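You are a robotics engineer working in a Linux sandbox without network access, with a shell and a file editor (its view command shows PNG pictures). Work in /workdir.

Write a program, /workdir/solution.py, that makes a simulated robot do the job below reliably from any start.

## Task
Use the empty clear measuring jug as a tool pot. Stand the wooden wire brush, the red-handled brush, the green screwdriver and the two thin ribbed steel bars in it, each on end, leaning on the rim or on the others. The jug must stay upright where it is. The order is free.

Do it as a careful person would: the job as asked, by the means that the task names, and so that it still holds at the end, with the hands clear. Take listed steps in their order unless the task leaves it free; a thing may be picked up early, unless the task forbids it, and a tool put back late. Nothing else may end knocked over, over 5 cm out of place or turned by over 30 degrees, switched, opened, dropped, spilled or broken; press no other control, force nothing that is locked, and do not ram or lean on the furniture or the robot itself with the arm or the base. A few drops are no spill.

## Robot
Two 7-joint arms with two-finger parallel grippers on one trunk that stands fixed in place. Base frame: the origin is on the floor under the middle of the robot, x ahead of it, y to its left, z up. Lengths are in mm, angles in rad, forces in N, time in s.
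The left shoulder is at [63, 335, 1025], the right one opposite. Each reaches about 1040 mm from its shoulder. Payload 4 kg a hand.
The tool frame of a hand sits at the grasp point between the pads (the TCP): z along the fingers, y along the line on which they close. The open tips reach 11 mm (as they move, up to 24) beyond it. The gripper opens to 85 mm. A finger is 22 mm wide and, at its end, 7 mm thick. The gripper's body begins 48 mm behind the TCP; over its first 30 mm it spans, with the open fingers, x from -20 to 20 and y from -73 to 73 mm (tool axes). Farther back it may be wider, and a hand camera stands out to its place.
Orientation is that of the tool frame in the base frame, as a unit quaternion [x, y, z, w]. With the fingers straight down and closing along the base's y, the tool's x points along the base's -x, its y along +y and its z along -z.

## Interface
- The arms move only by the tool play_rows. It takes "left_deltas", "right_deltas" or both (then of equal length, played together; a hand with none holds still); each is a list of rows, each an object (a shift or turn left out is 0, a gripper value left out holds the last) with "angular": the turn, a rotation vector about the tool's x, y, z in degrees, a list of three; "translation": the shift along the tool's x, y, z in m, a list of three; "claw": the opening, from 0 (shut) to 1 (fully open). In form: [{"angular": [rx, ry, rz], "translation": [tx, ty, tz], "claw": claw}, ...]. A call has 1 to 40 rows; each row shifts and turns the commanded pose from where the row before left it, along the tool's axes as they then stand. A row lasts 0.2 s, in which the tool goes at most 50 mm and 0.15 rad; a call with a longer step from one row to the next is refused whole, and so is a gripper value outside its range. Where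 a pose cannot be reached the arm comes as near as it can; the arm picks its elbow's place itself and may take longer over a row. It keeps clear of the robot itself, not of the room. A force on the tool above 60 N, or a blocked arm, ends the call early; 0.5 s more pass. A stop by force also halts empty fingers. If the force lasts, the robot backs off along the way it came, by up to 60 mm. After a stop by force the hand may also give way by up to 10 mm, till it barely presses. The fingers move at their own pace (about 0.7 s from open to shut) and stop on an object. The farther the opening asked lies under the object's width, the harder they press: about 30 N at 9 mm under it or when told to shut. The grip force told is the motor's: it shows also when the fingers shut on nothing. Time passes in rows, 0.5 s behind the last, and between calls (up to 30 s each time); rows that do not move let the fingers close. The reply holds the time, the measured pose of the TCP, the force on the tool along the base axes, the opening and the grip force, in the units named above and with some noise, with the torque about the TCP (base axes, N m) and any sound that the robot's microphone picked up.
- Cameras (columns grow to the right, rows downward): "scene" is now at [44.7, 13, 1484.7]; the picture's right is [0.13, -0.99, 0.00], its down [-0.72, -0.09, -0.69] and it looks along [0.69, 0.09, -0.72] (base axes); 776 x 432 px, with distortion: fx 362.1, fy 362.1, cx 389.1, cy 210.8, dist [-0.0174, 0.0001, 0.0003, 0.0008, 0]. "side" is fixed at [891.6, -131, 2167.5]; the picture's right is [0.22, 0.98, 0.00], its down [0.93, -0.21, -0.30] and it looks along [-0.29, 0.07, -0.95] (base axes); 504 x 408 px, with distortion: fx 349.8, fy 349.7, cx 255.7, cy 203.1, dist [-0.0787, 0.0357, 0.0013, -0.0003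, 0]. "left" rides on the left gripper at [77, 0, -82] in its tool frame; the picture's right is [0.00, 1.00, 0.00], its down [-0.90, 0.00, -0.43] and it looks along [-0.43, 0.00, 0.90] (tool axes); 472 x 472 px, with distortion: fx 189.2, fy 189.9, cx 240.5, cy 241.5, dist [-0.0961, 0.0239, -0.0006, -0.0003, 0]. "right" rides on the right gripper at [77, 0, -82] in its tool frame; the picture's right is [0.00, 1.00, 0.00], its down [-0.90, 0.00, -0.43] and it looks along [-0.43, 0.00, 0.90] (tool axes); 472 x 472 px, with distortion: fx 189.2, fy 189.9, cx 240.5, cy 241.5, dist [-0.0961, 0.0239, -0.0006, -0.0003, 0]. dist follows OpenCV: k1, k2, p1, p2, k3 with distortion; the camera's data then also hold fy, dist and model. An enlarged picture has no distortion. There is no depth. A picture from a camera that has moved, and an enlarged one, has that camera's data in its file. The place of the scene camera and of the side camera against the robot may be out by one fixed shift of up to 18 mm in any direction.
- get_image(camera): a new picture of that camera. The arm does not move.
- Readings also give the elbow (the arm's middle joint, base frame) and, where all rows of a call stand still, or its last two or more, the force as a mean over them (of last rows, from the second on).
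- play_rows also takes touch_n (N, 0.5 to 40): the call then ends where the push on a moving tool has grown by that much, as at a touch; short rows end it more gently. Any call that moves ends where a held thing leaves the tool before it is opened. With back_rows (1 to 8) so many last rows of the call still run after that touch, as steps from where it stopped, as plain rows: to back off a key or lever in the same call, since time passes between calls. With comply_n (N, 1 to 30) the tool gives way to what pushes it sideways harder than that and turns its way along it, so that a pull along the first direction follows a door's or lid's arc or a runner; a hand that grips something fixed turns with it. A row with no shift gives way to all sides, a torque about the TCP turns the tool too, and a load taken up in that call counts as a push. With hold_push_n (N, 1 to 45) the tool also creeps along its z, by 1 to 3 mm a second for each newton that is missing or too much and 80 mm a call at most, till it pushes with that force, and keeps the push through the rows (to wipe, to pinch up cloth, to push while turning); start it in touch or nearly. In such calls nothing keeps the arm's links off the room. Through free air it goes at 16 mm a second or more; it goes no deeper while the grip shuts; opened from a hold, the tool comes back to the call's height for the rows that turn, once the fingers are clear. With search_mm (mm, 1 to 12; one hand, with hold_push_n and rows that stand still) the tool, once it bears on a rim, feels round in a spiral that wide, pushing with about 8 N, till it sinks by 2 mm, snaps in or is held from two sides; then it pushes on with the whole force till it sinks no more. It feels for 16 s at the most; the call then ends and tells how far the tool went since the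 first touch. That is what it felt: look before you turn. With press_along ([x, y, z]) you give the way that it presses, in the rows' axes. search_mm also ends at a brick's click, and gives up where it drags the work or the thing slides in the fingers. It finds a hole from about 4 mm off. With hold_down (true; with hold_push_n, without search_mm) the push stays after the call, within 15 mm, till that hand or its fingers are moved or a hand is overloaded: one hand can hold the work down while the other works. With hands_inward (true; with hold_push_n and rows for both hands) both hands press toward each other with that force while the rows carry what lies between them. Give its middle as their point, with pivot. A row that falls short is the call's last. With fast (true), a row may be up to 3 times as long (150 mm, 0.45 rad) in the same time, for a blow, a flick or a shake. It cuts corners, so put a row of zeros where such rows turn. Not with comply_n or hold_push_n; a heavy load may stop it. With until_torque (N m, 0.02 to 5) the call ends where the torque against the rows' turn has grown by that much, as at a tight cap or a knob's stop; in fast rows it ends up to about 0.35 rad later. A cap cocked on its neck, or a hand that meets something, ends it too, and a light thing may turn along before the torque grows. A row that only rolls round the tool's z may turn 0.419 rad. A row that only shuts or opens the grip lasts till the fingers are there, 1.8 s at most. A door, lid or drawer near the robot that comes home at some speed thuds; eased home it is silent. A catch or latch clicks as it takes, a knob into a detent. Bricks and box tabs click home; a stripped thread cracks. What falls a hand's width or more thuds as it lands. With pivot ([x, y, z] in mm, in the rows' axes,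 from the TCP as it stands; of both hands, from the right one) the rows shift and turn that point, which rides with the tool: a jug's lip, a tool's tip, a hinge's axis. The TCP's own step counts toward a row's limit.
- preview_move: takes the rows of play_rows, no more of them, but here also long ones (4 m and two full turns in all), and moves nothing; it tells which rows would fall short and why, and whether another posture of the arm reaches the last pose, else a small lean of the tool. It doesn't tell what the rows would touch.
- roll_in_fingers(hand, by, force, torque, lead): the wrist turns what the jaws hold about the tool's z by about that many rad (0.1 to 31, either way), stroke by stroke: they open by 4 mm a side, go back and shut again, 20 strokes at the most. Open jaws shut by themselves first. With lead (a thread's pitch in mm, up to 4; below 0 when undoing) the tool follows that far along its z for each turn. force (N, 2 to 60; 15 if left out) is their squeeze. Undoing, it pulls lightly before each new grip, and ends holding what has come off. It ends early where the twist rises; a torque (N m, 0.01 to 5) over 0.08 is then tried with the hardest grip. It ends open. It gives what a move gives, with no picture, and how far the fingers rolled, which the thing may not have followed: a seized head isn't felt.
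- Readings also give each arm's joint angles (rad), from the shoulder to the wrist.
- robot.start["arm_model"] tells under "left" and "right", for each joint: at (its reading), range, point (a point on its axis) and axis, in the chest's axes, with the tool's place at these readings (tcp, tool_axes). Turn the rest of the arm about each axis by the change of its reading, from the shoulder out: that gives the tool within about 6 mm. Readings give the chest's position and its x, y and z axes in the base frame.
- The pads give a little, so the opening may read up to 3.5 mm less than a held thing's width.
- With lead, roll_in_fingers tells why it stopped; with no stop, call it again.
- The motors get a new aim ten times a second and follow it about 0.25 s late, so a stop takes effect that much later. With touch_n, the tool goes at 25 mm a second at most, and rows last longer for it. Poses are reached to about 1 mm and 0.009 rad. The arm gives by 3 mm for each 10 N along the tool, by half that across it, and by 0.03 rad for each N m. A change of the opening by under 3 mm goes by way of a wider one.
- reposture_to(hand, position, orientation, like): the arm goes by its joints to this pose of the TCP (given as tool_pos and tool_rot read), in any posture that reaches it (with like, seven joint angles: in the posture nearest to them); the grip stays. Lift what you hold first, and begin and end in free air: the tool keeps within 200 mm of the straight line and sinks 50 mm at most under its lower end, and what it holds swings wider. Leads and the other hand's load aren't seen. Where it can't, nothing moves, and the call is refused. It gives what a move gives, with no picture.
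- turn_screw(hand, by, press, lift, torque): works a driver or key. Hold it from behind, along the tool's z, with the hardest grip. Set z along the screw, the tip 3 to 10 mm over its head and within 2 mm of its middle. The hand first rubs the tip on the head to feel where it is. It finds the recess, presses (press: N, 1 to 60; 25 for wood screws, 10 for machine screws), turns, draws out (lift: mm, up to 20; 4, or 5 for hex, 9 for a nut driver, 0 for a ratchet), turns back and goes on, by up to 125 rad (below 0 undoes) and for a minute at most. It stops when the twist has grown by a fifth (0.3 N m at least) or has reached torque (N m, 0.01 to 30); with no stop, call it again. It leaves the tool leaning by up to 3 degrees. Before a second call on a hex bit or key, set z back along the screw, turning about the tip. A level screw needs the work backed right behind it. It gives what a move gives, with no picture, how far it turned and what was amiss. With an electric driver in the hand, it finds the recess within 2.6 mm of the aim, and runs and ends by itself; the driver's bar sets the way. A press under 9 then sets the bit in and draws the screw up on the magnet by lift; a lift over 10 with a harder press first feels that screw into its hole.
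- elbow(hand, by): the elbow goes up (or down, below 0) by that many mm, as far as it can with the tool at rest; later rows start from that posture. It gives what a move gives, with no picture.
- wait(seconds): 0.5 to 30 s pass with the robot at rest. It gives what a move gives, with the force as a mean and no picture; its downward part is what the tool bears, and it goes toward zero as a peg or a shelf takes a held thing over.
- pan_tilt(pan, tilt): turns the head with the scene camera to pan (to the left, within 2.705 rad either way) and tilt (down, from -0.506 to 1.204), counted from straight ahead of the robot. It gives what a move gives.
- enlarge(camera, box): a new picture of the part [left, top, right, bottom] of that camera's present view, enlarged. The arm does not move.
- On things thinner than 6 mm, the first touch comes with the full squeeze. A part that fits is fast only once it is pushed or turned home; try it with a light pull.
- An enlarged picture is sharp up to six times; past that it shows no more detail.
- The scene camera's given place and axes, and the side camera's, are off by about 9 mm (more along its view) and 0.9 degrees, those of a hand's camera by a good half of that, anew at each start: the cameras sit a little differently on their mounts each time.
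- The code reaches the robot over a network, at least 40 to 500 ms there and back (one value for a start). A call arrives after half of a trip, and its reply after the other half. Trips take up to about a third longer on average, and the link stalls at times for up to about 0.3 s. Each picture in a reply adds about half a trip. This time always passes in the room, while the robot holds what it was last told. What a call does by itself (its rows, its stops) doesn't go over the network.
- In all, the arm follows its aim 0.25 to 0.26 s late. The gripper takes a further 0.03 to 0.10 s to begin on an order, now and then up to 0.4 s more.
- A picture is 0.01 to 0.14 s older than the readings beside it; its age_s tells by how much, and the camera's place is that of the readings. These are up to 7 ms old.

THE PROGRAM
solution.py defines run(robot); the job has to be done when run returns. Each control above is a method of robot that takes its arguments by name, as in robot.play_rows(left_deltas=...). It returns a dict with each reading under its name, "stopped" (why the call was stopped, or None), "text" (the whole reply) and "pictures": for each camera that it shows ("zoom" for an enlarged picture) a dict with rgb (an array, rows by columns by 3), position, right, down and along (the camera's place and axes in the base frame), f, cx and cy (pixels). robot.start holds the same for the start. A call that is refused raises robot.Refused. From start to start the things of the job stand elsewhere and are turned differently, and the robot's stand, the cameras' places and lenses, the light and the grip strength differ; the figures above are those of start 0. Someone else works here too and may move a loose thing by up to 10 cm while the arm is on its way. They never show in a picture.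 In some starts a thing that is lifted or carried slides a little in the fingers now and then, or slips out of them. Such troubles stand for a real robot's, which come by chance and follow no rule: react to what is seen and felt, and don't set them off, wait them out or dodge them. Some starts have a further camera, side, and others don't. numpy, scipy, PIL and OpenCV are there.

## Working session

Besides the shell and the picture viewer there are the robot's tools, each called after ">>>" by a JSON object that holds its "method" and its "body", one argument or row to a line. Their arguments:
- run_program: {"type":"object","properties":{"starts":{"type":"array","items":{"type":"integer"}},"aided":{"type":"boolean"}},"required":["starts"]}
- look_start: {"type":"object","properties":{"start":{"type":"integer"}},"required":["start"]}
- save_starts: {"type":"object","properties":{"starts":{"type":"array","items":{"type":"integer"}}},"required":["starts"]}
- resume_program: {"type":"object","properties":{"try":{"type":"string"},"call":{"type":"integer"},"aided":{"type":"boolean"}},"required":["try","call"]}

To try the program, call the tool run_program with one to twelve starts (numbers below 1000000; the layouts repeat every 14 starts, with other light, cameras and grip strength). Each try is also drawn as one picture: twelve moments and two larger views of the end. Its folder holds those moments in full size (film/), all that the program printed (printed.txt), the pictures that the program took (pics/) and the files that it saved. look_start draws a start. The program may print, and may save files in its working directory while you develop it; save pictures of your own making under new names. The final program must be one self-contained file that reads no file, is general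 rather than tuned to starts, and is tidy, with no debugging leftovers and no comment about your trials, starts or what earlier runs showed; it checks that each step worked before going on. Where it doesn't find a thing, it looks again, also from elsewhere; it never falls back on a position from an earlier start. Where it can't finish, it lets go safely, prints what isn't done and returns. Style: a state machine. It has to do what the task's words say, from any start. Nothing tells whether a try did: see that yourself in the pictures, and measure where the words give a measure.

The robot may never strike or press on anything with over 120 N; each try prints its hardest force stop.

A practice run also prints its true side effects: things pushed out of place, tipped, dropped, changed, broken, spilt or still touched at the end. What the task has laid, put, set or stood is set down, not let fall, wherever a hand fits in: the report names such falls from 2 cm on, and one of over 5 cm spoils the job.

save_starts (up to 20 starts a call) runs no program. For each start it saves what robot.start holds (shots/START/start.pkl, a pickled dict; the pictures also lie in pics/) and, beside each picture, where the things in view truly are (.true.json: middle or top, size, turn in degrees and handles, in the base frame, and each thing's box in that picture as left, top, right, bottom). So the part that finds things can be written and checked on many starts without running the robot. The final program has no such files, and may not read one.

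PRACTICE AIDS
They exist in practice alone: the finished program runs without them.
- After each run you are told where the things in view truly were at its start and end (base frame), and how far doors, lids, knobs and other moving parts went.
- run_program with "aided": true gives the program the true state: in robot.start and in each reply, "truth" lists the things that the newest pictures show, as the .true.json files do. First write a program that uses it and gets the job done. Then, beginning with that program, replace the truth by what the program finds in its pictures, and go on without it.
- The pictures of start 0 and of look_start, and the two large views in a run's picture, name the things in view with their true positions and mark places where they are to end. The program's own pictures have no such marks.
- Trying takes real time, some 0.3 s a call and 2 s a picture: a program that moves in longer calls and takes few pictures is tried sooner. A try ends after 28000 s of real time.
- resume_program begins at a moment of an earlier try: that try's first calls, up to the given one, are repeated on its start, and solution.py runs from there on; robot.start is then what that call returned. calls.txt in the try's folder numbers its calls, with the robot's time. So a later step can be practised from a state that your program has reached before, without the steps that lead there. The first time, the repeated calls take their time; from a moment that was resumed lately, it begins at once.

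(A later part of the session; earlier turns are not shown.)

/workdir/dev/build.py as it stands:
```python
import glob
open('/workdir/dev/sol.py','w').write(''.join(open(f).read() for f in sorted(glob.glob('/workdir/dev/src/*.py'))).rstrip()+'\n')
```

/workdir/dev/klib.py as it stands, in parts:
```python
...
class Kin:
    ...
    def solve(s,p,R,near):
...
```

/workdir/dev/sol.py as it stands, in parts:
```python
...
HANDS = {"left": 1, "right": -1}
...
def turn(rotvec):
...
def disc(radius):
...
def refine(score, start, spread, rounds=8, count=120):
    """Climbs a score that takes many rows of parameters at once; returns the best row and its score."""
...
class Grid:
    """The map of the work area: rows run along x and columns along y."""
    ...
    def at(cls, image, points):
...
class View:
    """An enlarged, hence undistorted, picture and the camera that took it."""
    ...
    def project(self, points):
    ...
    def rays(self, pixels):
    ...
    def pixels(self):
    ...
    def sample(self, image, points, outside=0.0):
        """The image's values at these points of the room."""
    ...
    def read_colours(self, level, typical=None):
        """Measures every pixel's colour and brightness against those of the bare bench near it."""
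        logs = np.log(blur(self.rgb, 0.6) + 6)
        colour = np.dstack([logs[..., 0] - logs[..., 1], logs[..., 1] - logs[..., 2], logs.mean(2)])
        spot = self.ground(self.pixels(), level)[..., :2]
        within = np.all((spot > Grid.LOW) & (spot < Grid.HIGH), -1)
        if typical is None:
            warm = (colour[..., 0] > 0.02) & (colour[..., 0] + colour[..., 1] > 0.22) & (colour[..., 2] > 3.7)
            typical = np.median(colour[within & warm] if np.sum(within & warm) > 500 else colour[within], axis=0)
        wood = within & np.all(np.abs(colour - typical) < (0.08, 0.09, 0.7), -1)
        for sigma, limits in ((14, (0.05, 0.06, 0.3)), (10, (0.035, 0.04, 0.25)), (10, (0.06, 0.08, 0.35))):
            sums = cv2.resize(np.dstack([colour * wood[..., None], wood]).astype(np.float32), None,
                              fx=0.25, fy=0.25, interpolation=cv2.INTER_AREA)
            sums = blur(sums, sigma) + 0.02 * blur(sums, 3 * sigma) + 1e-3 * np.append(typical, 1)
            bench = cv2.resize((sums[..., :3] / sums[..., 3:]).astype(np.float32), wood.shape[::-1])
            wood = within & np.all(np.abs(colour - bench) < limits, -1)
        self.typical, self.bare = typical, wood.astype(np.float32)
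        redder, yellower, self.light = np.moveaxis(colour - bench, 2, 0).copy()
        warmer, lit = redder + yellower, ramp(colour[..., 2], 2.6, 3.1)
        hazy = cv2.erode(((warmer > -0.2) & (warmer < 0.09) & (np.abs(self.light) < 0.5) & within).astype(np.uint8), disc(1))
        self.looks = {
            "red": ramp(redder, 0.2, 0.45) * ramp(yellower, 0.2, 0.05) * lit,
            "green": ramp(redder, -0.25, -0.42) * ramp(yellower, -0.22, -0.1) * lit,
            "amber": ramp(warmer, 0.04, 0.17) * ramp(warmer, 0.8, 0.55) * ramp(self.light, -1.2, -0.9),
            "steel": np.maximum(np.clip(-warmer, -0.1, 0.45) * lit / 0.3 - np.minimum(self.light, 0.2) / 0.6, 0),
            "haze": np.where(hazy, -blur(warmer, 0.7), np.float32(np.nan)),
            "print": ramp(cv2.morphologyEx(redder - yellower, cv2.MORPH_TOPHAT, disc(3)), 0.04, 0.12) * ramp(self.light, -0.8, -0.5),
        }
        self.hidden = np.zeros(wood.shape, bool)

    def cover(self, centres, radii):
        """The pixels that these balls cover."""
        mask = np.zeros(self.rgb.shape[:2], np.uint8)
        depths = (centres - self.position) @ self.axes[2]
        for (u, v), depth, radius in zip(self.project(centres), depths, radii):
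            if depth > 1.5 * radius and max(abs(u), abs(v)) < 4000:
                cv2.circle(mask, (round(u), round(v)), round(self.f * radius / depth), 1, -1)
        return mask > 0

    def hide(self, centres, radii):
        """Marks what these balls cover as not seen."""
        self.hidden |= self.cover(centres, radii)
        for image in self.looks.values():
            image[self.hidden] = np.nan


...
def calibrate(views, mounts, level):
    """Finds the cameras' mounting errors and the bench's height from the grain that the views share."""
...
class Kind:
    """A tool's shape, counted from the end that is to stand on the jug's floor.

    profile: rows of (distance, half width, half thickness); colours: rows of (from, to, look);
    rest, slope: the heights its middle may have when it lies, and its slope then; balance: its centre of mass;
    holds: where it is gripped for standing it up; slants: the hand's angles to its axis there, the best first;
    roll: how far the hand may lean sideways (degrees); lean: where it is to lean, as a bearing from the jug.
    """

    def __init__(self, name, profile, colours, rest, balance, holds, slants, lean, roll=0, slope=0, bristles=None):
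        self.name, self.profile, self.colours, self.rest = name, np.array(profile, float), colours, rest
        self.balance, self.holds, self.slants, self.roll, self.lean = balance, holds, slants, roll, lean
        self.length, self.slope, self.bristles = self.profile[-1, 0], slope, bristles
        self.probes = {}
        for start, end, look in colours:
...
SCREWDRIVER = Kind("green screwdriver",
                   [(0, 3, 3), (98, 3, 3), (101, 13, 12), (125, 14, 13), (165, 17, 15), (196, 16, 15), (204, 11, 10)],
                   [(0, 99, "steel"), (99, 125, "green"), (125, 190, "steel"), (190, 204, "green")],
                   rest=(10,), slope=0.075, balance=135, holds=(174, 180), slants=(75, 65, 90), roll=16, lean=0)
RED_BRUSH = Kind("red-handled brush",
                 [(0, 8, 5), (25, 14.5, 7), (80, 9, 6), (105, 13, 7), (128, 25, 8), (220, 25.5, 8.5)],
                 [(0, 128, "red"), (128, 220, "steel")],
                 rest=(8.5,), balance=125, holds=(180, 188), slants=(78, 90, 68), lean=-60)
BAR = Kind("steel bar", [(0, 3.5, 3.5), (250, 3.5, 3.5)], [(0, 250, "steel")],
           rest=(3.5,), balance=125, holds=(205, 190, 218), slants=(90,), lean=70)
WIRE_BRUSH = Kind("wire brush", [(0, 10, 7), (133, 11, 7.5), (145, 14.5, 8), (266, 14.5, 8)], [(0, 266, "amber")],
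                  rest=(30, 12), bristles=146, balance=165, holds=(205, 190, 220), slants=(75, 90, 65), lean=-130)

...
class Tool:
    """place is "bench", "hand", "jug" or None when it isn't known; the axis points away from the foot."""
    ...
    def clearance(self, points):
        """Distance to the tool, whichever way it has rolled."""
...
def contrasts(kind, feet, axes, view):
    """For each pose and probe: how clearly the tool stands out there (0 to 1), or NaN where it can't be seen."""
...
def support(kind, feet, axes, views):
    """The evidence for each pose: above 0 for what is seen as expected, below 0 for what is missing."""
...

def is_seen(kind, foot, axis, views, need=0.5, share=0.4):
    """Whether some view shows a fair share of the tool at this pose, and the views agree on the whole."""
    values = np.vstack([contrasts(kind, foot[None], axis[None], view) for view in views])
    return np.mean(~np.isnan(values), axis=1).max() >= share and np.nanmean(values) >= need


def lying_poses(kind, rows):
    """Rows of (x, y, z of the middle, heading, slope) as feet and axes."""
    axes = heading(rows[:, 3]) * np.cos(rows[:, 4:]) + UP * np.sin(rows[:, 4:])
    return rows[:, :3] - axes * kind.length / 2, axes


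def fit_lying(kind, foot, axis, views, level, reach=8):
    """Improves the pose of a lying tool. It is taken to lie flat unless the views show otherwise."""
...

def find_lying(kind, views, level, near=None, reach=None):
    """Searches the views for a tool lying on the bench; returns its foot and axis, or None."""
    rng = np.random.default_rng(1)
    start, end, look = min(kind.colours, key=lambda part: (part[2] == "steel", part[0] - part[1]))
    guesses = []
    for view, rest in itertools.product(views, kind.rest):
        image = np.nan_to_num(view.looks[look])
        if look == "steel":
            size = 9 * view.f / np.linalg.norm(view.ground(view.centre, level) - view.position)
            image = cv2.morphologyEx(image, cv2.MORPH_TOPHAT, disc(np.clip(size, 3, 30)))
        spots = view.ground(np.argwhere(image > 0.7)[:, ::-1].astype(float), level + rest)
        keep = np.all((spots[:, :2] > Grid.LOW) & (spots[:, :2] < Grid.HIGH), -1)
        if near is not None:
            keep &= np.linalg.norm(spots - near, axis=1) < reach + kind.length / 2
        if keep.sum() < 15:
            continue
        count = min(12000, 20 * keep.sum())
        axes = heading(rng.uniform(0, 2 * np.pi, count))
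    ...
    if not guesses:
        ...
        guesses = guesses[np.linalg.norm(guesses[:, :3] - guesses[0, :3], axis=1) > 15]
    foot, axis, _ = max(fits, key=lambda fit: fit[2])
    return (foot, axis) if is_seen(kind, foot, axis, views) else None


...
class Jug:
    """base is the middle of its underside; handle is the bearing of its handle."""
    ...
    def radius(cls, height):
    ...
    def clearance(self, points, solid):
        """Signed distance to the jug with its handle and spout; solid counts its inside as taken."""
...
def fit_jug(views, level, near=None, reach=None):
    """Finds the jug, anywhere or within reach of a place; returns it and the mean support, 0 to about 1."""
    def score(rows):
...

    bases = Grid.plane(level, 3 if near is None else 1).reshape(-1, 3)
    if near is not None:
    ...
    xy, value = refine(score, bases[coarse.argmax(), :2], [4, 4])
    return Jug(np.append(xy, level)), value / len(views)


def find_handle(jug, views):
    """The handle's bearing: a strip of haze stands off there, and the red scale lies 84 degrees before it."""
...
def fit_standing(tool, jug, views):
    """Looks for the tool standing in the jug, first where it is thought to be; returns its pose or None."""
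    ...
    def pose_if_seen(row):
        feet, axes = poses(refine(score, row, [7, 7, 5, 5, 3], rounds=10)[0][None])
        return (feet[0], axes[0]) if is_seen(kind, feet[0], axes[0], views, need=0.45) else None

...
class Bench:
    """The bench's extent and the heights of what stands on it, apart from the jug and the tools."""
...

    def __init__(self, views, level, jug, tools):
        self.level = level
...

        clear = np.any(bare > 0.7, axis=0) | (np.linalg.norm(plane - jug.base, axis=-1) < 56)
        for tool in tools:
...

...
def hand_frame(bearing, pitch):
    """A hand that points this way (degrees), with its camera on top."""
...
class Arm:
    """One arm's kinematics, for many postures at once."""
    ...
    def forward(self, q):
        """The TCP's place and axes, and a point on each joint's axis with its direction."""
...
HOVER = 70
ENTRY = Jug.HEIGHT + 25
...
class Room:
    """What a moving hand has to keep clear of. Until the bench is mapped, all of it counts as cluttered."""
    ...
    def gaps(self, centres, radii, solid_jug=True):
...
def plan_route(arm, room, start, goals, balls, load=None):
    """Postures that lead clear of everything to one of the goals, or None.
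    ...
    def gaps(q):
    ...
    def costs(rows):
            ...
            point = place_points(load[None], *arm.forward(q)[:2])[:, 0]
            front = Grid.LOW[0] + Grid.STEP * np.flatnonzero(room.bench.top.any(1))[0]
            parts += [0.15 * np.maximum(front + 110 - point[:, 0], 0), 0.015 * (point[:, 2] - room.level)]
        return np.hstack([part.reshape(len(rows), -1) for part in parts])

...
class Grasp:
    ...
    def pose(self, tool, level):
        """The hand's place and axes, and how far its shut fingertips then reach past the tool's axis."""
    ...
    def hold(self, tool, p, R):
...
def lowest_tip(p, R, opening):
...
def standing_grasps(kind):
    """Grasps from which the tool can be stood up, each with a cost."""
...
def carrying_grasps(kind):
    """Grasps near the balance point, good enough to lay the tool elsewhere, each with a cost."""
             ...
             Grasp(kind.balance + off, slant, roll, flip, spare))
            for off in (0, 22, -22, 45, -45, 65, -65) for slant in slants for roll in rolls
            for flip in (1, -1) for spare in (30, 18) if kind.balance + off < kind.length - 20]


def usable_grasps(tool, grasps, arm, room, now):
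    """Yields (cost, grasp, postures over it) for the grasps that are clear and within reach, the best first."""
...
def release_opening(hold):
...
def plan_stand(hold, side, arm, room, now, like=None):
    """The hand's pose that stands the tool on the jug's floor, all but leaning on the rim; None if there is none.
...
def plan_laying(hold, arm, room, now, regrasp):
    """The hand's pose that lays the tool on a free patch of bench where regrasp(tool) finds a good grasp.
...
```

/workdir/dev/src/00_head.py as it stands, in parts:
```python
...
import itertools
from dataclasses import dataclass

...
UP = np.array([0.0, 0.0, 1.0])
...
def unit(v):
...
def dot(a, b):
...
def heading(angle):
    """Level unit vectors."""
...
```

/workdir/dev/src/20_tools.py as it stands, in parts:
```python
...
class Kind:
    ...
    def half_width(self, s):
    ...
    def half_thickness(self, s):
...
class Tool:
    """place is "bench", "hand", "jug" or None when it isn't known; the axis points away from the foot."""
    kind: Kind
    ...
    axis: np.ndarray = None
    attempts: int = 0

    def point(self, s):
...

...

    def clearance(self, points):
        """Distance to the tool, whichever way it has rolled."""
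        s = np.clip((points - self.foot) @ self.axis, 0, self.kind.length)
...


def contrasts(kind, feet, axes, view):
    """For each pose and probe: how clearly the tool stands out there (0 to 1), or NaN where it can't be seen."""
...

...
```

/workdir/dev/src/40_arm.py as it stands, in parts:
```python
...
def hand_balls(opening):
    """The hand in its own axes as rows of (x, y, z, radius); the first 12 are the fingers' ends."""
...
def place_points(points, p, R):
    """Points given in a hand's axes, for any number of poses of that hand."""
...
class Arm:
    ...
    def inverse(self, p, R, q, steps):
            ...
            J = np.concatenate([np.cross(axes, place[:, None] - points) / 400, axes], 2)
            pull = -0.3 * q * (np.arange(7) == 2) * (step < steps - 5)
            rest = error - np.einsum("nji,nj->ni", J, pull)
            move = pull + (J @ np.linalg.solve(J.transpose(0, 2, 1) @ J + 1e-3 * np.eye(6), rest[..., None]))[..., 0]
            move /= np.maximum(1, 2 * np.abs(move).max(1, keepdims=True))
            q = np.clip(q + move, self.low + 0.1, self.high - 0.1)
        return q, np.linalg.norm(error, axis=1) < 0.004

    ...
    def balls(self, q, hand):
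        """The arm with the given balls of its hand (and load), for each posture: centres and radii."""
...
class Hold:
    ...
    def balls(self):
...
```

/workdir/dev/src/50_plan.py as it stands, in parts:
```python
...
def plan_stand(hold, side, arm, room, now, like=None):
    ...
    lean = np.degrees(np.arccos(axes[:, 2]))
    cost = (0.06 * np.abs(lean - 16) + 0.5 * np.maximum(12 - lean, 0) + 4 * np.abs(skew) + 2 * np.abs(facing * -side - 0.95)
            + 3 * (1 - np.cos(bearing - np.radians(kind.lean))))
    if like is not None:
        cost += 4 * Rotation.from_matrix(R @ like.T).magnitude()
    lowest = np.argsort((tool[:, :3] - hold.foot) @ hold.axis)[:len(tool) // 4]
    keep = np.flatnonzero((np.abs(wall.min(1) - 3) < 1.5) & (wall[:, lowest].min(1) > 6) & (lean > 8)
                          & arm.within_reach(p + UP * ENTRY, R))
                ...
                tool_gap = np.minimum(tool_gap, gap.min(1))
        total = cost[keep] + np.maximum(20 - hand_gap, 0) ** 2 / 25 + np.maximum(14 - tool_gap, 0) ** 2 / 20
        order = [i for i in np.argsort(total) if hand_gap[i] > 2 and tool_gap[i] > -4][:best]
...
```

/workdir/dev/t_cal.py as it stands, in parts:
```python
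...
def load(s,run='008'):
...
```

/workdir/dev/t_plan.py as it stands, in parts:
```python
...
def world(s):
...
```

```bash
cd /workdir/dev; python - <<'E'
s=open('src/40_arm.py').read()
old=s[s.index("            pull = -0.3 * q"):s.index("            move /= np.maximum")]
new='''            pull = -0.3 * q * (np.arange(7) == 2) * (step < steps - 5)
            rest = error - np.einsum("nji,nj->ni", J, pull)
            for _ in range(2):
                move = pull + (J @ np.linalg.solve(J.transpose(0, 2, 1) @ J + 1e-3 * np.eye(6), rest[..., None]))[..., 0]
                J = J * ~((q <= self.low + 0.16) & (move < 0) | (q >= self.high - 0.16) & (move > 0))[..., None]
'''
s=s.replace(old,new).replace("self.low + 0.1, self.high - 0.1)","self.low + 0.15, self.high - 0.15)")
open('src/40_arm.py','w').write(s)
E
python build.py; cat > t_arr.py <<'E'
from t_plan import *
import sys
z,jug,b,tools0,arms=world(7)
now=np.array([0,.4,0,1.4,0,1.,0])
K={'S':SCREWDRIVER,'R':RED_BRUSH,'W':WIRE_BRUSH,'B':BAR}
def sim(order,leans,handle,verbose=False):
    jug.handle=handle; placed=[]; costs=[]; out=''
    for k,l in zip(order,leans):
        kind=K[k]; kind.lean=l; h='left' if k in 'SR' else 'right'
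        t=Tool(kind,'bench',np.array([600,0,z+kind.rest[0]]),np.array([1.,0,0])); g=standing_grasps(kind)[0][1]
        p,R,d=g.pose(t,z); hold=g.hold(t,p,R); room=Room(z,b,jug,list(placed),())
        r=plan_stand(hold,HANDS[h],arms[h],room,now)
        if r is None: costs.append(40); continue
        p,R,_,c=r; t.place='jug'; t.foot=p+R@hold.foot; t.axis=R@hold.axis; placed.append(t); costs.append(c)
        hb=hand_balls(release_opening(hold)); hg=room.gaps(place_points(hb[:,:3],p,R),hb[:,3]).min()
        tb=hold.balls(); tg=min([(o.clearance(place_points(tb[:,:3],p,R))-tb[:,3]).min() for o in room.tools]+[99])
        out+=f' {k} {np.degrees(np.arccos(t.axis[2])):.0f}@{np.degrees(np.arctan2(t.axis[1],t.axis[0])):.0f} az{np.degrees(np.arctan2(R[1,2],R[0,2])):.0f} h{hg:.0f} t{tg:.0f} |'
    return np.array(costs),out
if __name__=='__main__':
  for order,leans in (('WRSBB',(-30,50,130,-100,-160)),('RWSBB',(30,-50,115,-120,-170)),('RSWBB',(20,110,-60,-130,-170)),('RSWBB',(-10,80,-100,-170,150)),('SRWBB',(10,100,-65,-130,-170)),('RSBBW',(0,90,-60,-95,-170)),('SRBBW',(0,95,-50,-85,-160)),('SRWBB',(30,130,-50,-110,-150))):
    print(order,leans)
    for hd in (0,1.6,3.1,4.3):
        c,out=sim(order,leans,hd); print('  ',c.round(0),'%.0f'%c.sum(),out if hd in(0,3.1) else '')
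E
python t_arr.py
```

```text
WRSBB (-30, 50, 130, -100, -160)
   [ 0.  5.  8.  3. 15.] 30  W 14@-47 az59 h42 t99 | R 8@97 az-79 h27 t11 | S 8@-179 az12 h19 t10 | B 11@-117 az62 h23 t10 | B 14@144 az-14 h10 t3 |
   [ 0.  5.  8.  3. 15.] 30 
   [ 0.  5.  8.  3. 15.] 30  W 14@-47 az59 h42 t99 | R 8@97 az-79 h27 t11 | S 8@-179 az12 h19 t10 | B 11@-117 az62 h23 t10 | B 14@144 az-14 h10 t3 |
   [ 0.  5.  8.  3. 15.] 30 
RWSBB (30, -50, 115, -120, -170)
   [ 0.  7.  6.  4. 17.] 34  R 12@16 az-60 h20 t99 | W 9@-88 az62 h39 t8 | S 8@102 az-39 h19 t10 | B 12@-176 az39 h22 t9 | B 15@158 az-11 h11 t1 |
   [ 1.  7.  5.  8. 15.] 36 
   [ 0.  7.  6.  8. 16.] 37  R 12@16 az-60 h20 t99 | W 9@-88 az62 h39 t8 | S 8@144 az-53 h20 t9 | B 14@-169 az38 h16 t4 | B 13@110 az-16 h8 t7 |
   [ 0.  7.  6.  8. 16.] 37 
RSWBB (20, 110, -60, -130, -170)
   [ 0.  6.  7.  3. 17.] 33  R 12@16 az-60 h20 t99 | S 8@102 az-39 h19 t10 | W 9@-88 az62 h39 t8 | B 12@-176 az39 h22 t9 | B 15@158 az-11 h11 t1 |
   [ 0.  6.  6.  8. 15.] 35 
   [ 0.  6.  7.  3. 17.] 33  R 12@16 az-60 h20 t99 | S 8@102 az-39 h19 t10 | W 9@-88 az62 h39 t8 | B 12@-176 az39 h22 t9 | B 15@158 az-11 h11 t1 |
   [ 0.  6.  7.  3. 17.] 33 
RSWBB (-10, 80, -100, -170, 150)
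   [ 1.  5.  9. 11. 13.] 39  R 14@3 az-60 h19 t99 | S 8@130 az-58 h21 t11 | W 9@-143 az22 h28 t5 | B 12@-89 az90 h18 t6 | B 14@144 az-14 h10 t3 |
   [ 1. 10.  5. 16. 17.] 50 
   [ 1.  5.  9. 11. 13.] 39  R 14@3 az-60 h19 t99 | S 8@130 az-58 h21 t11 | W 9@-143 az22 h28 t5 | B 12@-89 az90 h18 t6 | B 14@144 az-14 h10 t3 |
   [ 1.  5.  9. 11. 13.] 39 
SRWBB (10, 100, -65, -130, -170)
   [ 1.  2.  2.  8. 14.] 28  S 12@29 az-47 h16 t99 | R 10@127 az-51 h27 t12 | W 11@-112 az60 h42 t15 | B 15@176 az31 h19 t4 | B 12@-23 az89 h8 t11 |
   [ 1.  2.  2.  8. 14.] 28 
   [ 1.  2.  2.  8. 14.] 28  S 12@29 az-47 h16 t99 | R 10@127 az-51 h27 t12 | W 11@-112 az60 h42 t15 | B 15@176 az31 h19 t4 | B 12@-23 az89 h8 t11 |
   [ 1.  2.  2.  8. 14.] 28 
RSBBW (0, 90, -60, -95, -170)
   [ 0.  6.  3.  2. 16.] 28  R 12@16 az-60 h20 t99 | S 8@102 az-39 h19 t10 | B 12@-86 az50 h49 t11 | B 12@-126 az58 h23 t9 | W 8@-160 az-17 h9 t3 |
   [ 1.  5.  5.  4. 17.] 33 
   [ 0.  6.  3.  2. 16.] 28  R 12@16 az-60 h20 t99 | S 8@102 az-39 h19 t10 | B 12@-86 az50 h49 t11 | B 12@-126 az58 h23 t9 | W 8@-160 az-17 h9 t3 |
   [ 0.  6.  3.  2. 16.] 28 
SRBBW (0, 95, -50, -85, -160)
   [ 1.  2.  2.  5. 22.] 33  S 14@-47 az-57 h18 t99 | R 12@125 az-58 h25 t10 | B 13@-106 az55 h36 t14 | B 11@-145 az21 h25 t9 | W 13@-108 az63 h9 t-3 |
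   [ 1.  2.  2.  5. 22.] 33 
   [ 1.  2.  2.  5. 22.] 33  S 14@-47 az-57 h18 t99 | R 12@125 az-58 h25 t10 | B 13@-106 az55 h36 t14 | B 11@-145 az21 h25 t9 | W 13@-108 az63 h9 t-3 |
   [ 1.  2.  2.  5. 22.] 33 
SRWBB (30, 130, -50, -110, -150)
   [ 1.  2.  3.  4. 10.] 21  S 11@39 az-57 h17 t99 | R 13@119 az-38 h21 t11 | W 9@-49 az47 h27 t11 | B 11@-117 az62 h20 t7 | B 17@-165 az23 h20 t1 |
   [ 1.  2.  3.  4. 10.] 21 
   [ 1.  2.  3.  4. 10.] 21  S 11@39 az-57 h17 t99 | R 13@119 az-38 h21 t11 | W 9@-49 az47 h27 t11 | B 11@-117 az62 h20 t7 | B 17@-165 az23 h20 t1 |
   [ 1.  2.  3.  4. 10.] 21 
```

```bash
cd /workdir/dev; python - <<'E'
s=open('src/20_tools.py').read()
old=s[s.index('        """Distance to the tool, whichever way'):s.index('def contrasts')]
new='''        """Distance to the tool."""
        kind, face = self.kind, unit(self.face - self.axis * (self.face @ self.axis))
        s = np.clip((points - self.foot) @ self.axis, 0, kind.length)
        along, out, across = np.moveaxis((points - self.point(s)) @ np.array([self.axis, face, np.cross(face, self.axis)]).T, -1, 0)
        thick = kind.half_thickness(s)
        if kind.bristles:
            out = out - np.clip(out, 0, np.clip(s - kind.bristles + 20, 0, 24))
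        return np.sqrt(along ** 2 + out ** 2 + np.maximum(np.abs(across) - kind.half_width(s) + thick, 0) ** 2) - thick


'''
s=s.replace(old,new)
s=s.replace('''    """place is "bench", "hand", "jug" or None when it isn't known; the axis points away from the foot."""''','''    """place is "bench", "hand", "jug" or None when it isn't known.

    The axis points away from the foot; face is the way that its underside, as it lay, now looks.
    """''').replace("    attempts: int = 0\n","    face: np.ndarray = field(default_factory=lambda: -UP)\n    attempts: int = 0\n")
open('src/20_tools.py','w').write(s)
s=open('src/00_head.py').read().replace("import dataclass","import dataclass, field"); open('src/00_head.py','w').write(s)
s=open('src/50_plan.py').read()
old=s[s.index("    cost = (0.06 * np.abs(lean - 16)"):s.index("    if like is not None:")]
new='''    edgewise = (1 - np.abs(dot(ahead, outward))) * (kind.half_width(170) > 1.5 * kind.half_thickness(170))
    cost = (0.6 * np.maximum(14 - lean, 0) + 4 * np.abs(skew) + 5 * edgewise + 2 * np.abs(facing * -side - 0.95)
            + 6 * (1 - np.cos(bearing - np.radians(kind.lean[0]))) + 0.08 * np.abs(offset - kind.lean[1]))
'''
s=s.replace(old,new).replace("& (lean > 8)","& (lean > 10)").replace("np.maximum(14 - tool_gap, 0) ** 2 / 20","np.maximum(12 - tool_gap, 0) ** 2 / 15")
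open('src/50_plan.py','w').write(s)
E
python build.py; cat > t_arr.py <<'E'
from t_plan import *
import sys
z,jug,b,tools0,arms=world(7)
now=np.array([0,.4,0,1.4,0,1.,0])
for a in arms.values(): a.postures=lambda *k:[now]
K={'S':SCREWDRIVER,'R':RED_BRUSH,'W':WIRE_BRUSH,'B':BAR}
def sim(order,leans,handle):
    jug.handle=handle; placed=[]; costs=[]; out=''
    for k,l in zip(order,leans):
        kind=K[k]; kind.lean=l; h='left' if k in 'SR' else 'right'
        t=Tool(kind,'bench',np.array([600,0,z+kind.rest[0]]),np.array([1.,0,0])); g=standing_grasps(kind)[0][1]
        p,R,d=g.pose(t,z); hold=g.hold(t,p,R); room=Room(z,None,jug,list(placed),()); room.level=z; room.bench=b
        r=plan_stand(hold,HANDS[h],arms[h],room,now)
        if r is None: costs.append(40); continue
        p,R,_,c=r; t.place='jug'; t.foot=p+R@hold.foot; t.axis=R@hold.axis; t.face=R[:,2]; placed.append(t)
        rim=t.foot+t.axis*141/t.axis[2]-jug.base; bear=np.arctan2(rim[1],rim[0]); off=(t.foot-jug.base)@heading(bear)
        costs.append(c-6*(1-np.cos(bear-np.radians(l[0])))-.08*abs(off-l[1]))
        hb=hand_balls(release_opening(hold)); hg=room.gaps(place_points(hb[:,:3],p,R),hb[:,3]).min()
        tb=hold.balls(); tg=min([(o.clearance(place_points(tb[:,:3],p,R))-tb[:,3]).min() for o in room.tools]+[99])
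        out+=f' {k} {np.degrees(np.arccos(t.axis[2])):.0f}@{np.degrees(bear):.0f},{off:.0f} az{np.degrees(np.arctan2(R[1,2],R[0,2])):.0f} h{hg:.0f} t{tg:.0f} |'
    return np.array(costs),out
if __name__=='__main__':
  rng=np.random.default_rng(0)
  sets={'a':(('SRWBB',(30,130,-50,-110,-150)),('SRBBW',(20,120,-45,-80,-140)),('WRSBB',(0,110,175,-70,-120))),
        'b':(('RSWBB',(-10,90,-100,-170,150)),('RSBBW',(0,110,-60,-95,-150)),('WSRBB',(-10,70,140,-80,-130)))}[sys.argv[1]]
  for order,leans in sets:
    x=np.array([(l,10.) for l in leans]); f=lambda x:sum(sim(order,x,hd)[0].sum() for hd in(2.2,4.1))/2
    best=f(x); t0=time.time()
    while time.time()-t0<150:
        y=x+rng.normal(size=x.shape)*[22,10]*(rng.random((5,1))<.45); y[:,1]=y[:,1].clip(-30,24); v=f(y)
        if v<best: x,best=y,v
    print(order,x.round().tolist(),'%.1f'%best)
    for hd in (0,3.1):
        c,out=sim(order,x,hd); print('  ',c.round(0),out,flush=True)
E
export OMP_NUM_THREADS=1 OPENBLAS_NUM_THREADS=1; python t_arr.py a > /tmp/a.txt & python t_arr.py b > /tmp/b.txt; wait; cat /tmp/a.txt /tmp/b.txt
```

```text
SRWBB [[-13.0, 1.0], [81.0, 24.0], [-10.0, 13.0], [-203.0, 24.0], [-126.0, 18.0]] 13.4
   [1. 3. 4. 2. 4.]  S 14@-33,4 az-39 h18 t99 | R 11@100,15 az-78 h26 t11 | W 11@-105,19 az66 h19 t8 | B 13@160,20 az53 h28 t10 | B 17@-161,7 az64 h22 t5 |
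   [1. 3. 4. 2. 4.]  S 14@-33,4 az-39 h18 t99 | R 11@100,15 az-78 h26 t11 | W 11@-105,19 az66 h19 t8 | B 13@160,20 az53 h28 t10 | B 17@-161,7 az64 h22 t5 |
SRBBW [[27.0, 10.0], [42.0, 24.0], [-35.0, 24.0], [-83.0, 24.0], [-164.0, -20.0]] 15.1
   [2. 5. 1. 1. 7.]  S 14@16,3 az-53 h14 t99 | R 11@100,15 az-78 h26 t7 | B 13@-50,18 az45 h37 t11 | B 14@-90,16 az52 h30 t12 | W 14@-144,10 az50 h19 t4 |
   [2. 5. 1. 1. 7.]  S 14@16,3 az-53 h14 t99 | R 11@100,15 az-78 h26 t7 | B 13@-50,18 az45 h37 t11 | B 14@-90,16 az52 h30 t12 | W 14@-144,10 az50 h19 t4 |
WRSBB [[27.0, 3.0], [101.0, -3.0], [227.0, 19.0], [-108.0, 24.0], [33.0, -30.0]] 38.1
   [ 1. 15.  9.  3. 10.]  W 14@27,-14 az45 h41 t99 | R 10@106,16 az-66 h22 t1 | S 11@-123,14 az5 h18 t5 | B 11@-49,23 az67 h23 t9 | B 16@-75,12 az80 h16 t3 |
   [ 1. 15.  9.  3. 10.]  W 14@27,-14 az45 h41 t99 | R 10@106,16 az-66 h22 t1 | S 11@-123,14 az5 h18 t5 | B 11@-49,23 az67 h23 t9 | B 16@-75,12 az80 h16 t3 |
RSWBB [[10.0, 23.0], [72.0, 24.0], [-54.0, -11.0], [-285.0, 23.0], [162.0, 17.0]] 15.1
   [2. 2. 5. 2. 4.]  R 13@-19,8 az-21 h25 t99 | S 11@112,12 az-63 h19 t12 | W 12@-108,17 az69 h26 t6 | B 13@159,17 az47 h27 t7 | B 18@-170,4 az50 h24 t5 |
   [2. 2. 5. 2. 4.]  R 13@-19,8 az-21 h25 t99 | S 11@112,12 az-63 h19 t12 | W 12@-108,17 az69 h26 t6 | B 13@159,17 az47 h27 t7 | B 18@-170,4 az50 h24 t5 |
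RSBBW [[12.0, 15.0], [108.0, 24.0], [-95.0, -7.0], [32.0, -13.0], [-230.0, -30.0]] 19.8
   [ 2.  2.  2.  2. 11.]  R 13@-19,8 az-21 h25 t99 | S 11@112,12 az-63 h19 t12 | B 17@-91,9 az57 h39 t9 | B 14@158,15 az63 h21 t7 | W 29@-142,-32 az32 h19 t1 |
   [ 2.  2.  2.  2. 11.]  R 13@-19,8 az-21 h25 t99 | S 11@112,12 az-63 h19 t12 | B 17@-91,9 az57 h39 t9 | B 14@158,15 az63 h21 t7 | W 29@-142,-32 az32 h19 t1 |
WSRBB [[-60.0, 17.0], [49.0, -2.0], [134.0, -9.0], [-109.0, 16.0], [-204.0, 8.0]] 23.7
   [2. 3. 8. 5. 7.]  W 15@-81,8 az88 h46 t99 | S 12@41,10 az-55 h16 t12 | R 14@123,7 az-54 h21 t2 | B 11@-130,23 az26 h25 t7 | B 27@172,-20 az56 h21 t3 |
   [ 2.  3.  8.  5. 10.]  W 15@-81,8 az88 h46 t99 | S 12@41,10 az-55 h16 t12 | R 14@123,7 az-54 h21 t2 | B 11@-130,23 az26 h25 t7 | B 27@172,-20 az56 h11 t3 |
```

```bash
cd /workdir/dev; python - <<'E'
s=open('src/20_tools.py').read()
s=s.replace("lean=0)","lean=(-15, 4))").replace("lean=-60)","lean=(100, 15))").replace("lean=70)","lean=(165, 18))").replace("lean=-130)","lean=(-105, 18))")
s=s.replace("lean: where it is to lean, as a bearing from the jug.","lean: the bearing from the jug's middle at which it is\n    best leant, and its foot's distance that way; bristles: where those begin that stand off its underside.")
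old=s[s.index('def is_seen'):s.index('def lying_poses')]
new='''def sighting(kind, foot, axis, views):
    """The largest share of the tool that one view could show at this pose, and how well the views agree with it."""
    values = np.vstack([contrasts(kind, foot[None], axis[None], view) for view in views])
    seen = ~np.isnan(values)
    return seen.mean(1).max(), np.nansum(values) / max(seen.sum(), 1)


'''
s=s.replace(old,new)
s=s.replace("def find_lying(kind, views, level, near=None, reach=None):","def find_lying(kind, views, level, area):")
s=s.replace('''"""Searches the views for a tool lying on the bench; returns its foot and axis, or None."""''','''"""Searches the views for a tool that lies within an area of the map; returns its foot and axis, or None."""''')
s=s.replace('''        keep = np.all((spots[:, :2] > Grid.LOW) & (spots[:, :2] < Grid.HIGH), -1)
        if near is not None:
            keep &= np.linalg.norm(spots - near, axis=1) < reach + kind.length / 2
''','''        keep = np.all((spots[:, :2] > Grid.LOW) & (spots[:, :2] < Grid.HIGH), -1) & Grid.at(area, spots)
''')
s=s.replace('''    foot, axis, _ = max(fits, key=lambda fit: fit[2])
    return (foot, axis) if is_seen(kind, foot, axis, views) else None
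''','''    for foot, axis, _ in sorted(fits, key=lambda fit: -fit[2]):
        share, agreement = sighting(kind, foot, axis, views)
        plain = share > 0.7 and agreement > 0.7 if kind is BAR else share > 0.5 and agreement > 0.5
        if plain and Grid.at(area, foot + axis * kind.balance):
            return foot, axis
    return None
''')
s+='''
def fit_held(hold, p, R, views):
    """The hold as the views show it, after any sliding or swivelling between the pads."""
    kind, s = hold.tool.kind, -hold.foot @ hold.axis
    grip = hold.foot + s * hold.axis

    def poses(rows):
        axes = unit(turn(np.outer(rows[:, 1], (0, 1, 0))) @ hold.axis + np.outer(rows[:, 2], (0, 1, 0)))
        return grip + rows[:, 3:] @ np.eye(3)[1:] - axes * (s + rows[:, :1]), axes

    def score(rows):
        feet, axes = poses(rows)
        return support(kind, p + feet @ R.T, axes @ R.T, views) - np.abs(rows) @ [0.002, 0.15, 1.5, 0.02, 0.01]

    rows = np.array([(slide, swivel, 0, 0, 0) for slide in range(-48, 49, 6) for swivel in np.arange(-50, 51) * 0.03])
    row, _ = refine(score, rows[score(rows).argmax()], [5, 0.025, 0.012, 1, 3], rounds=10)
    feet, axes = poses(row[None])
    share, agreement = sighting(kind, p + R @ feet[0], R @ axes[0], views)
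    return replace(hold, foot=feet[0], axis=axes[0]) if share > 0.3 and agreement > 0.35 else hold

'''
open('src/20_tools.py','w').write(s)
s=open('src/00_head.py').read().replace("import dataclass, field","import dataclass, field, replace\nfrom enum import Enum, auto"); open('src/00_head.py','w').write(s)
s=open('src/30_jug.py').read()
s=s.replace('''        return (feet[0], axes[0]) if is_seen(kind, feet[0], axes[0], views, need=0.45) else None''','''        share, agreement = sighting(kind, feet[0], axes[0], views)
        return (feet[0], axes[0]) if share > 0.4 and agreement > 0.42 else None''')
s=s.replace("returns it and the mean support, 0 to about 1.","returns its base and the support, about 0.6 a view.").replace("return Jug(np.append(xy, level)), value / len(views)","return np.append(xy, level), value")
s=s.replace("3 if near is None else 1","3 if near is None else 2")
open('src/30_jug.py','w').write(s)
s=open('src/10_view.py').read()
old=s[s.index('        mask = np.zeros(self.rgb.shape[:2], np.uint8)'):s.index('    def hide(')]
new='''        rays, toward = unit(self.rays(self.pixels()[::2, ::2])).astype(np.float32), centres - self.position
        distance = np.linalg.norm(toward, axis=1)
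        mask = np.zeros(rays.shape[:2], np.uint8)
        for way, sine in zip(unit(toward)[distance > radii], (radii / distance)[distance > radii]):
            mask |= rays @ way.astype(np.float32) > np.sqrt(1 - sine ** 2)
        return cv2.resize(mask, self.rgb.shape[1::-1], interpolation=cv2.INTER_NEAREST) > 0

'''
s=s.replace(old,new).replace('''        self.hidden |= self.cover(centres, radii)
        for image in self.looks.values():
            image[self.hidden] = np.nan''','''        covered = self.cover(centres, radii)
        for image in self.looks.values():
            image[covered] = np.nan''').replace("        self.hidden = np.zeros(wood.shape, bool)\n","")
open('src/10_view.py','w').write(s)
s=open('src/35_bench.py').read()
old=s[s.index('    def __init__(self, views'):s.index('        clear = np.any(')]
new='''    def __init__(self, views, level):
        self.level, self.field = level, None
        self.bare = np.array([view.sample(view.bare, Grid.plane(level), np.nan) for view in views])
        share = np.nansum(self.bare, 0) / np.maximum(np.sum(~np.isnan(self.bare), 0), 1)
        parts, _ = ndimage.label(cv2.erode((share > 0.7).astype(np.uint8), disc(2)))
        top = parts == np.bincount(parts[parts > 0]).argmax()
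        outline = cv2.boxPoints(cv2.minAreaRect(np.argwhere(top)[:, ::-1].astype(np.float32)))
        self.top = cv2.fillConvexPoly(np.zeros(top.shape, np.uint8), np.rint(outline).astype(np.int32), 1) > 0
        self.inset = ndimage.distance_transform_edt(self.top) * Grid.STEP
        self.front = Grid.XY[self.top][:, 0].min()

    def map_clutter(self, views, jug, tools):
        plane = Grid.plane(self.level)
'''
s=s.replace(old,new).replace("np.any(bare > 0.7","np.any(self.bare > 0.7")
open('src/35_bench.py','w').write(s)
s=open('src/50_plan.py').read()
s=s.replace('''            front = Grid.LOW[0] + Grid.STEP * np.flatnonzero(room.bench.top.any(1))[0]
''','').replace("np.maximum(front + 110","np.maximum(room.bench.front + 110").replace("(0, 22, -22, 45, -45, 65, -65)","(0, 22, -22, 45, -45, 68, -68, 90, -90)").replace("if kind.balance + off < kind.length - 20]","if abs(off) < 50 or kind is BAR]")
open('src/50_plan.py','w').write(s)
E
cat > src/60_body.py <<'E'

# ---------------------------------------------------------------- the robot

class Dropped(Exception):
    """The tool has left the fingers."""


class Blocked(Exception):
    """A move couldn't be made as planned."""


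class Body:
    """The robot's readings, moves and pictures. Each move checks that it got through with its load."""

    def __init__(self, robot):
        self.robot, self.reading = robot, robot.start
        chest = np.array(robot.start["chest position"])
        self.arms = {hand: Arm(robot.start["arm_model"][hand], chest) for hand in HANDS}
        self.loads = dict.fromkeys(HANDS)
        self.lenses = {hand: robot.start["pictures"][hand] for hand in HANDS}
        self.lens_poses = {hand: self.pose(hand) for hand in HANDS}
        self.reading = robot.pan_tilt(pan=0, tilt=0.7)
        self.lenses["scene"] = robot.get_image(camera="scene")["pictures"]["scene"]
        self.mounts = {camera: np.zeros(6) for camera in self.lenses}
        self.bench_colours = {}

    def pose(self, hand):
        return (np.array(self.reading[hand + "_tool_pos"], float),
                Rotation.from_quat(self.reading[hand + "_tool_rot"]).as_matrix())

    def joints(self, hand):
        return np.array(self.reading[hand + "_joint angles"], float)

    def opening(self, hand):
        return float(np.clip(self.reading[hand + "_width"], 0, 85))

    def balls(self, hand):
        """The hand and its arm as they stand now."""
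        own = hand_balls(self.opening(hand))
        centres, radii = self.arms[hand].balls(self.joints(hand)[None], own)
        return np.vstack([place_points(own[:, :3], *self.pose(hand)), centres[0, len(own):]]), radii

    def outline(self, hand):
        """The same, roughly, as rods of (one end, other end, radius)."""
        (p, R), elbow = self.pose(hand), np.array(self.reading[hand + "_elbow"], float)
        wrist = p - 309 * R[:, 2]
        return (p - 45 * R[:, 2], p + R @ (20, 0, -150), 85), (p, wrist, 50), (wrist, elbow, 55)

    def call(self, hand, control, **arguments):
        """Runs a control; tells whether it was stopped."""
        try:
            self.reading = control(**arguments)
        except self.robot.Refused as refusal:
            raise Blocked(str(refusal)) from refusal
        if self.loads[hand] and self.opening(hand) < 0.4 * self.loads[hand].opening:
            raise Dropped
        return bool(self.reading["stopped"])

    def set_fingers(self, hand, opening):
        self.call(hand, self.robot.play_rows, **{hand + "_deltas": [{"claw": float(np.clip(opening / 85, 0, 1))}]})

    def slide(self, hand, p, R=None, step=20, touch=None):
        """A straight move. With touch (N) it ends at a touch and tells whether there was one."""
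        start, frame = self.pose(hand)
        spin = np.zeros(3) if R is None else Rotation.from_matrix(frame.T @ R).as_rotvec()
        count = int(max(np.linalg.norm(p - start) / step, np.linalg.norm(spin) / 0.07)) + 1
        rows = [{"translation": ((frame @ turn(spin * i / count)).T @ (p - start) / count / 1000).tolist(),
                 "angular": np.degrees(spin / count).tolist()} for i in range(count)]
        guard = {"touch_n": touch} if touch else {}
        rows += [] if touch else [{}]
        for first in range(0, len(rows), 40):
            if self.call(hand, self.robot.play_rows, **{hand + "_deltas": rows[first:first + 40]}, **guard):
                if touch:
                    return True
                raise Blocked(self.reading["stopped"])
        if np.linalg.norm(self.pose(hand)[0] - p) > 12:
            raise Blocked("the hand fell short")
        return False

    def follow(self, hand, route, p, R):
        """Goes by the joints through the route's postures and ends at the pose."""
        corners = np.vstack([self.joints(hand), route])
        stops = np.vstack([np.linspace(a, b, int(np.abs(b - a).max() / 1.0) + 2)[1:] for a, b in zip(corners, corners[1:])])
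        places, frames = self.arms[hand].forward(stops)[:2]
        places[-1], frames[-1] = p, R
        for q, place, frame in zip(stops, places, frames):
            if self.call(hand, self.robot.reposture_to, hand=hand, position=place.tolist(),
                         orientation=Rotation.from_matrix(frame).as_quat().tolist(), like=q.tolist()):
                raise Blocked(self.reading["stopped"])

    def frame_around(self, camera, points):
        """The part of the camera's picture that holds these points."""
        lens = self.lenses[camera]
        if camera in HANDS:
            (p, R), (then, frame) = self.pose(camera), self.lens_poses[camera]
            points = then + (points - p) @ R @ frame.T
        size = np.array(lens["rgb"].shape[1::-1])
        d = (points - lens["position"]) @ np.array([lens[k] for k in ("right", "down", "along")]).T
        xy = np.clip(d[:, :2] / np.maximum(d[:, 2:], 1), -1.5, 1.5)
        r2, (k1, k2) = dot(xy, xy)[:, None], lens.get("dist", (0, 0))[:2]
        uv = np.clip([lens["cx"], lens["cy"]] + lens["f"] * xy * (1 + k1 * r2 + k2 * r2 ** 2), 0, size)
        half = size * np.clip((np.ptp(uv, axis=0) / size).max(), 1 / 6, 1) / 2
        middle = np.clip((uv.min(0) + uv.max(0)) / 2, half, size - half)
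        return np.concatenate([middle - half, middle + half])

    def look(self, camera, level, points=None, box=None):
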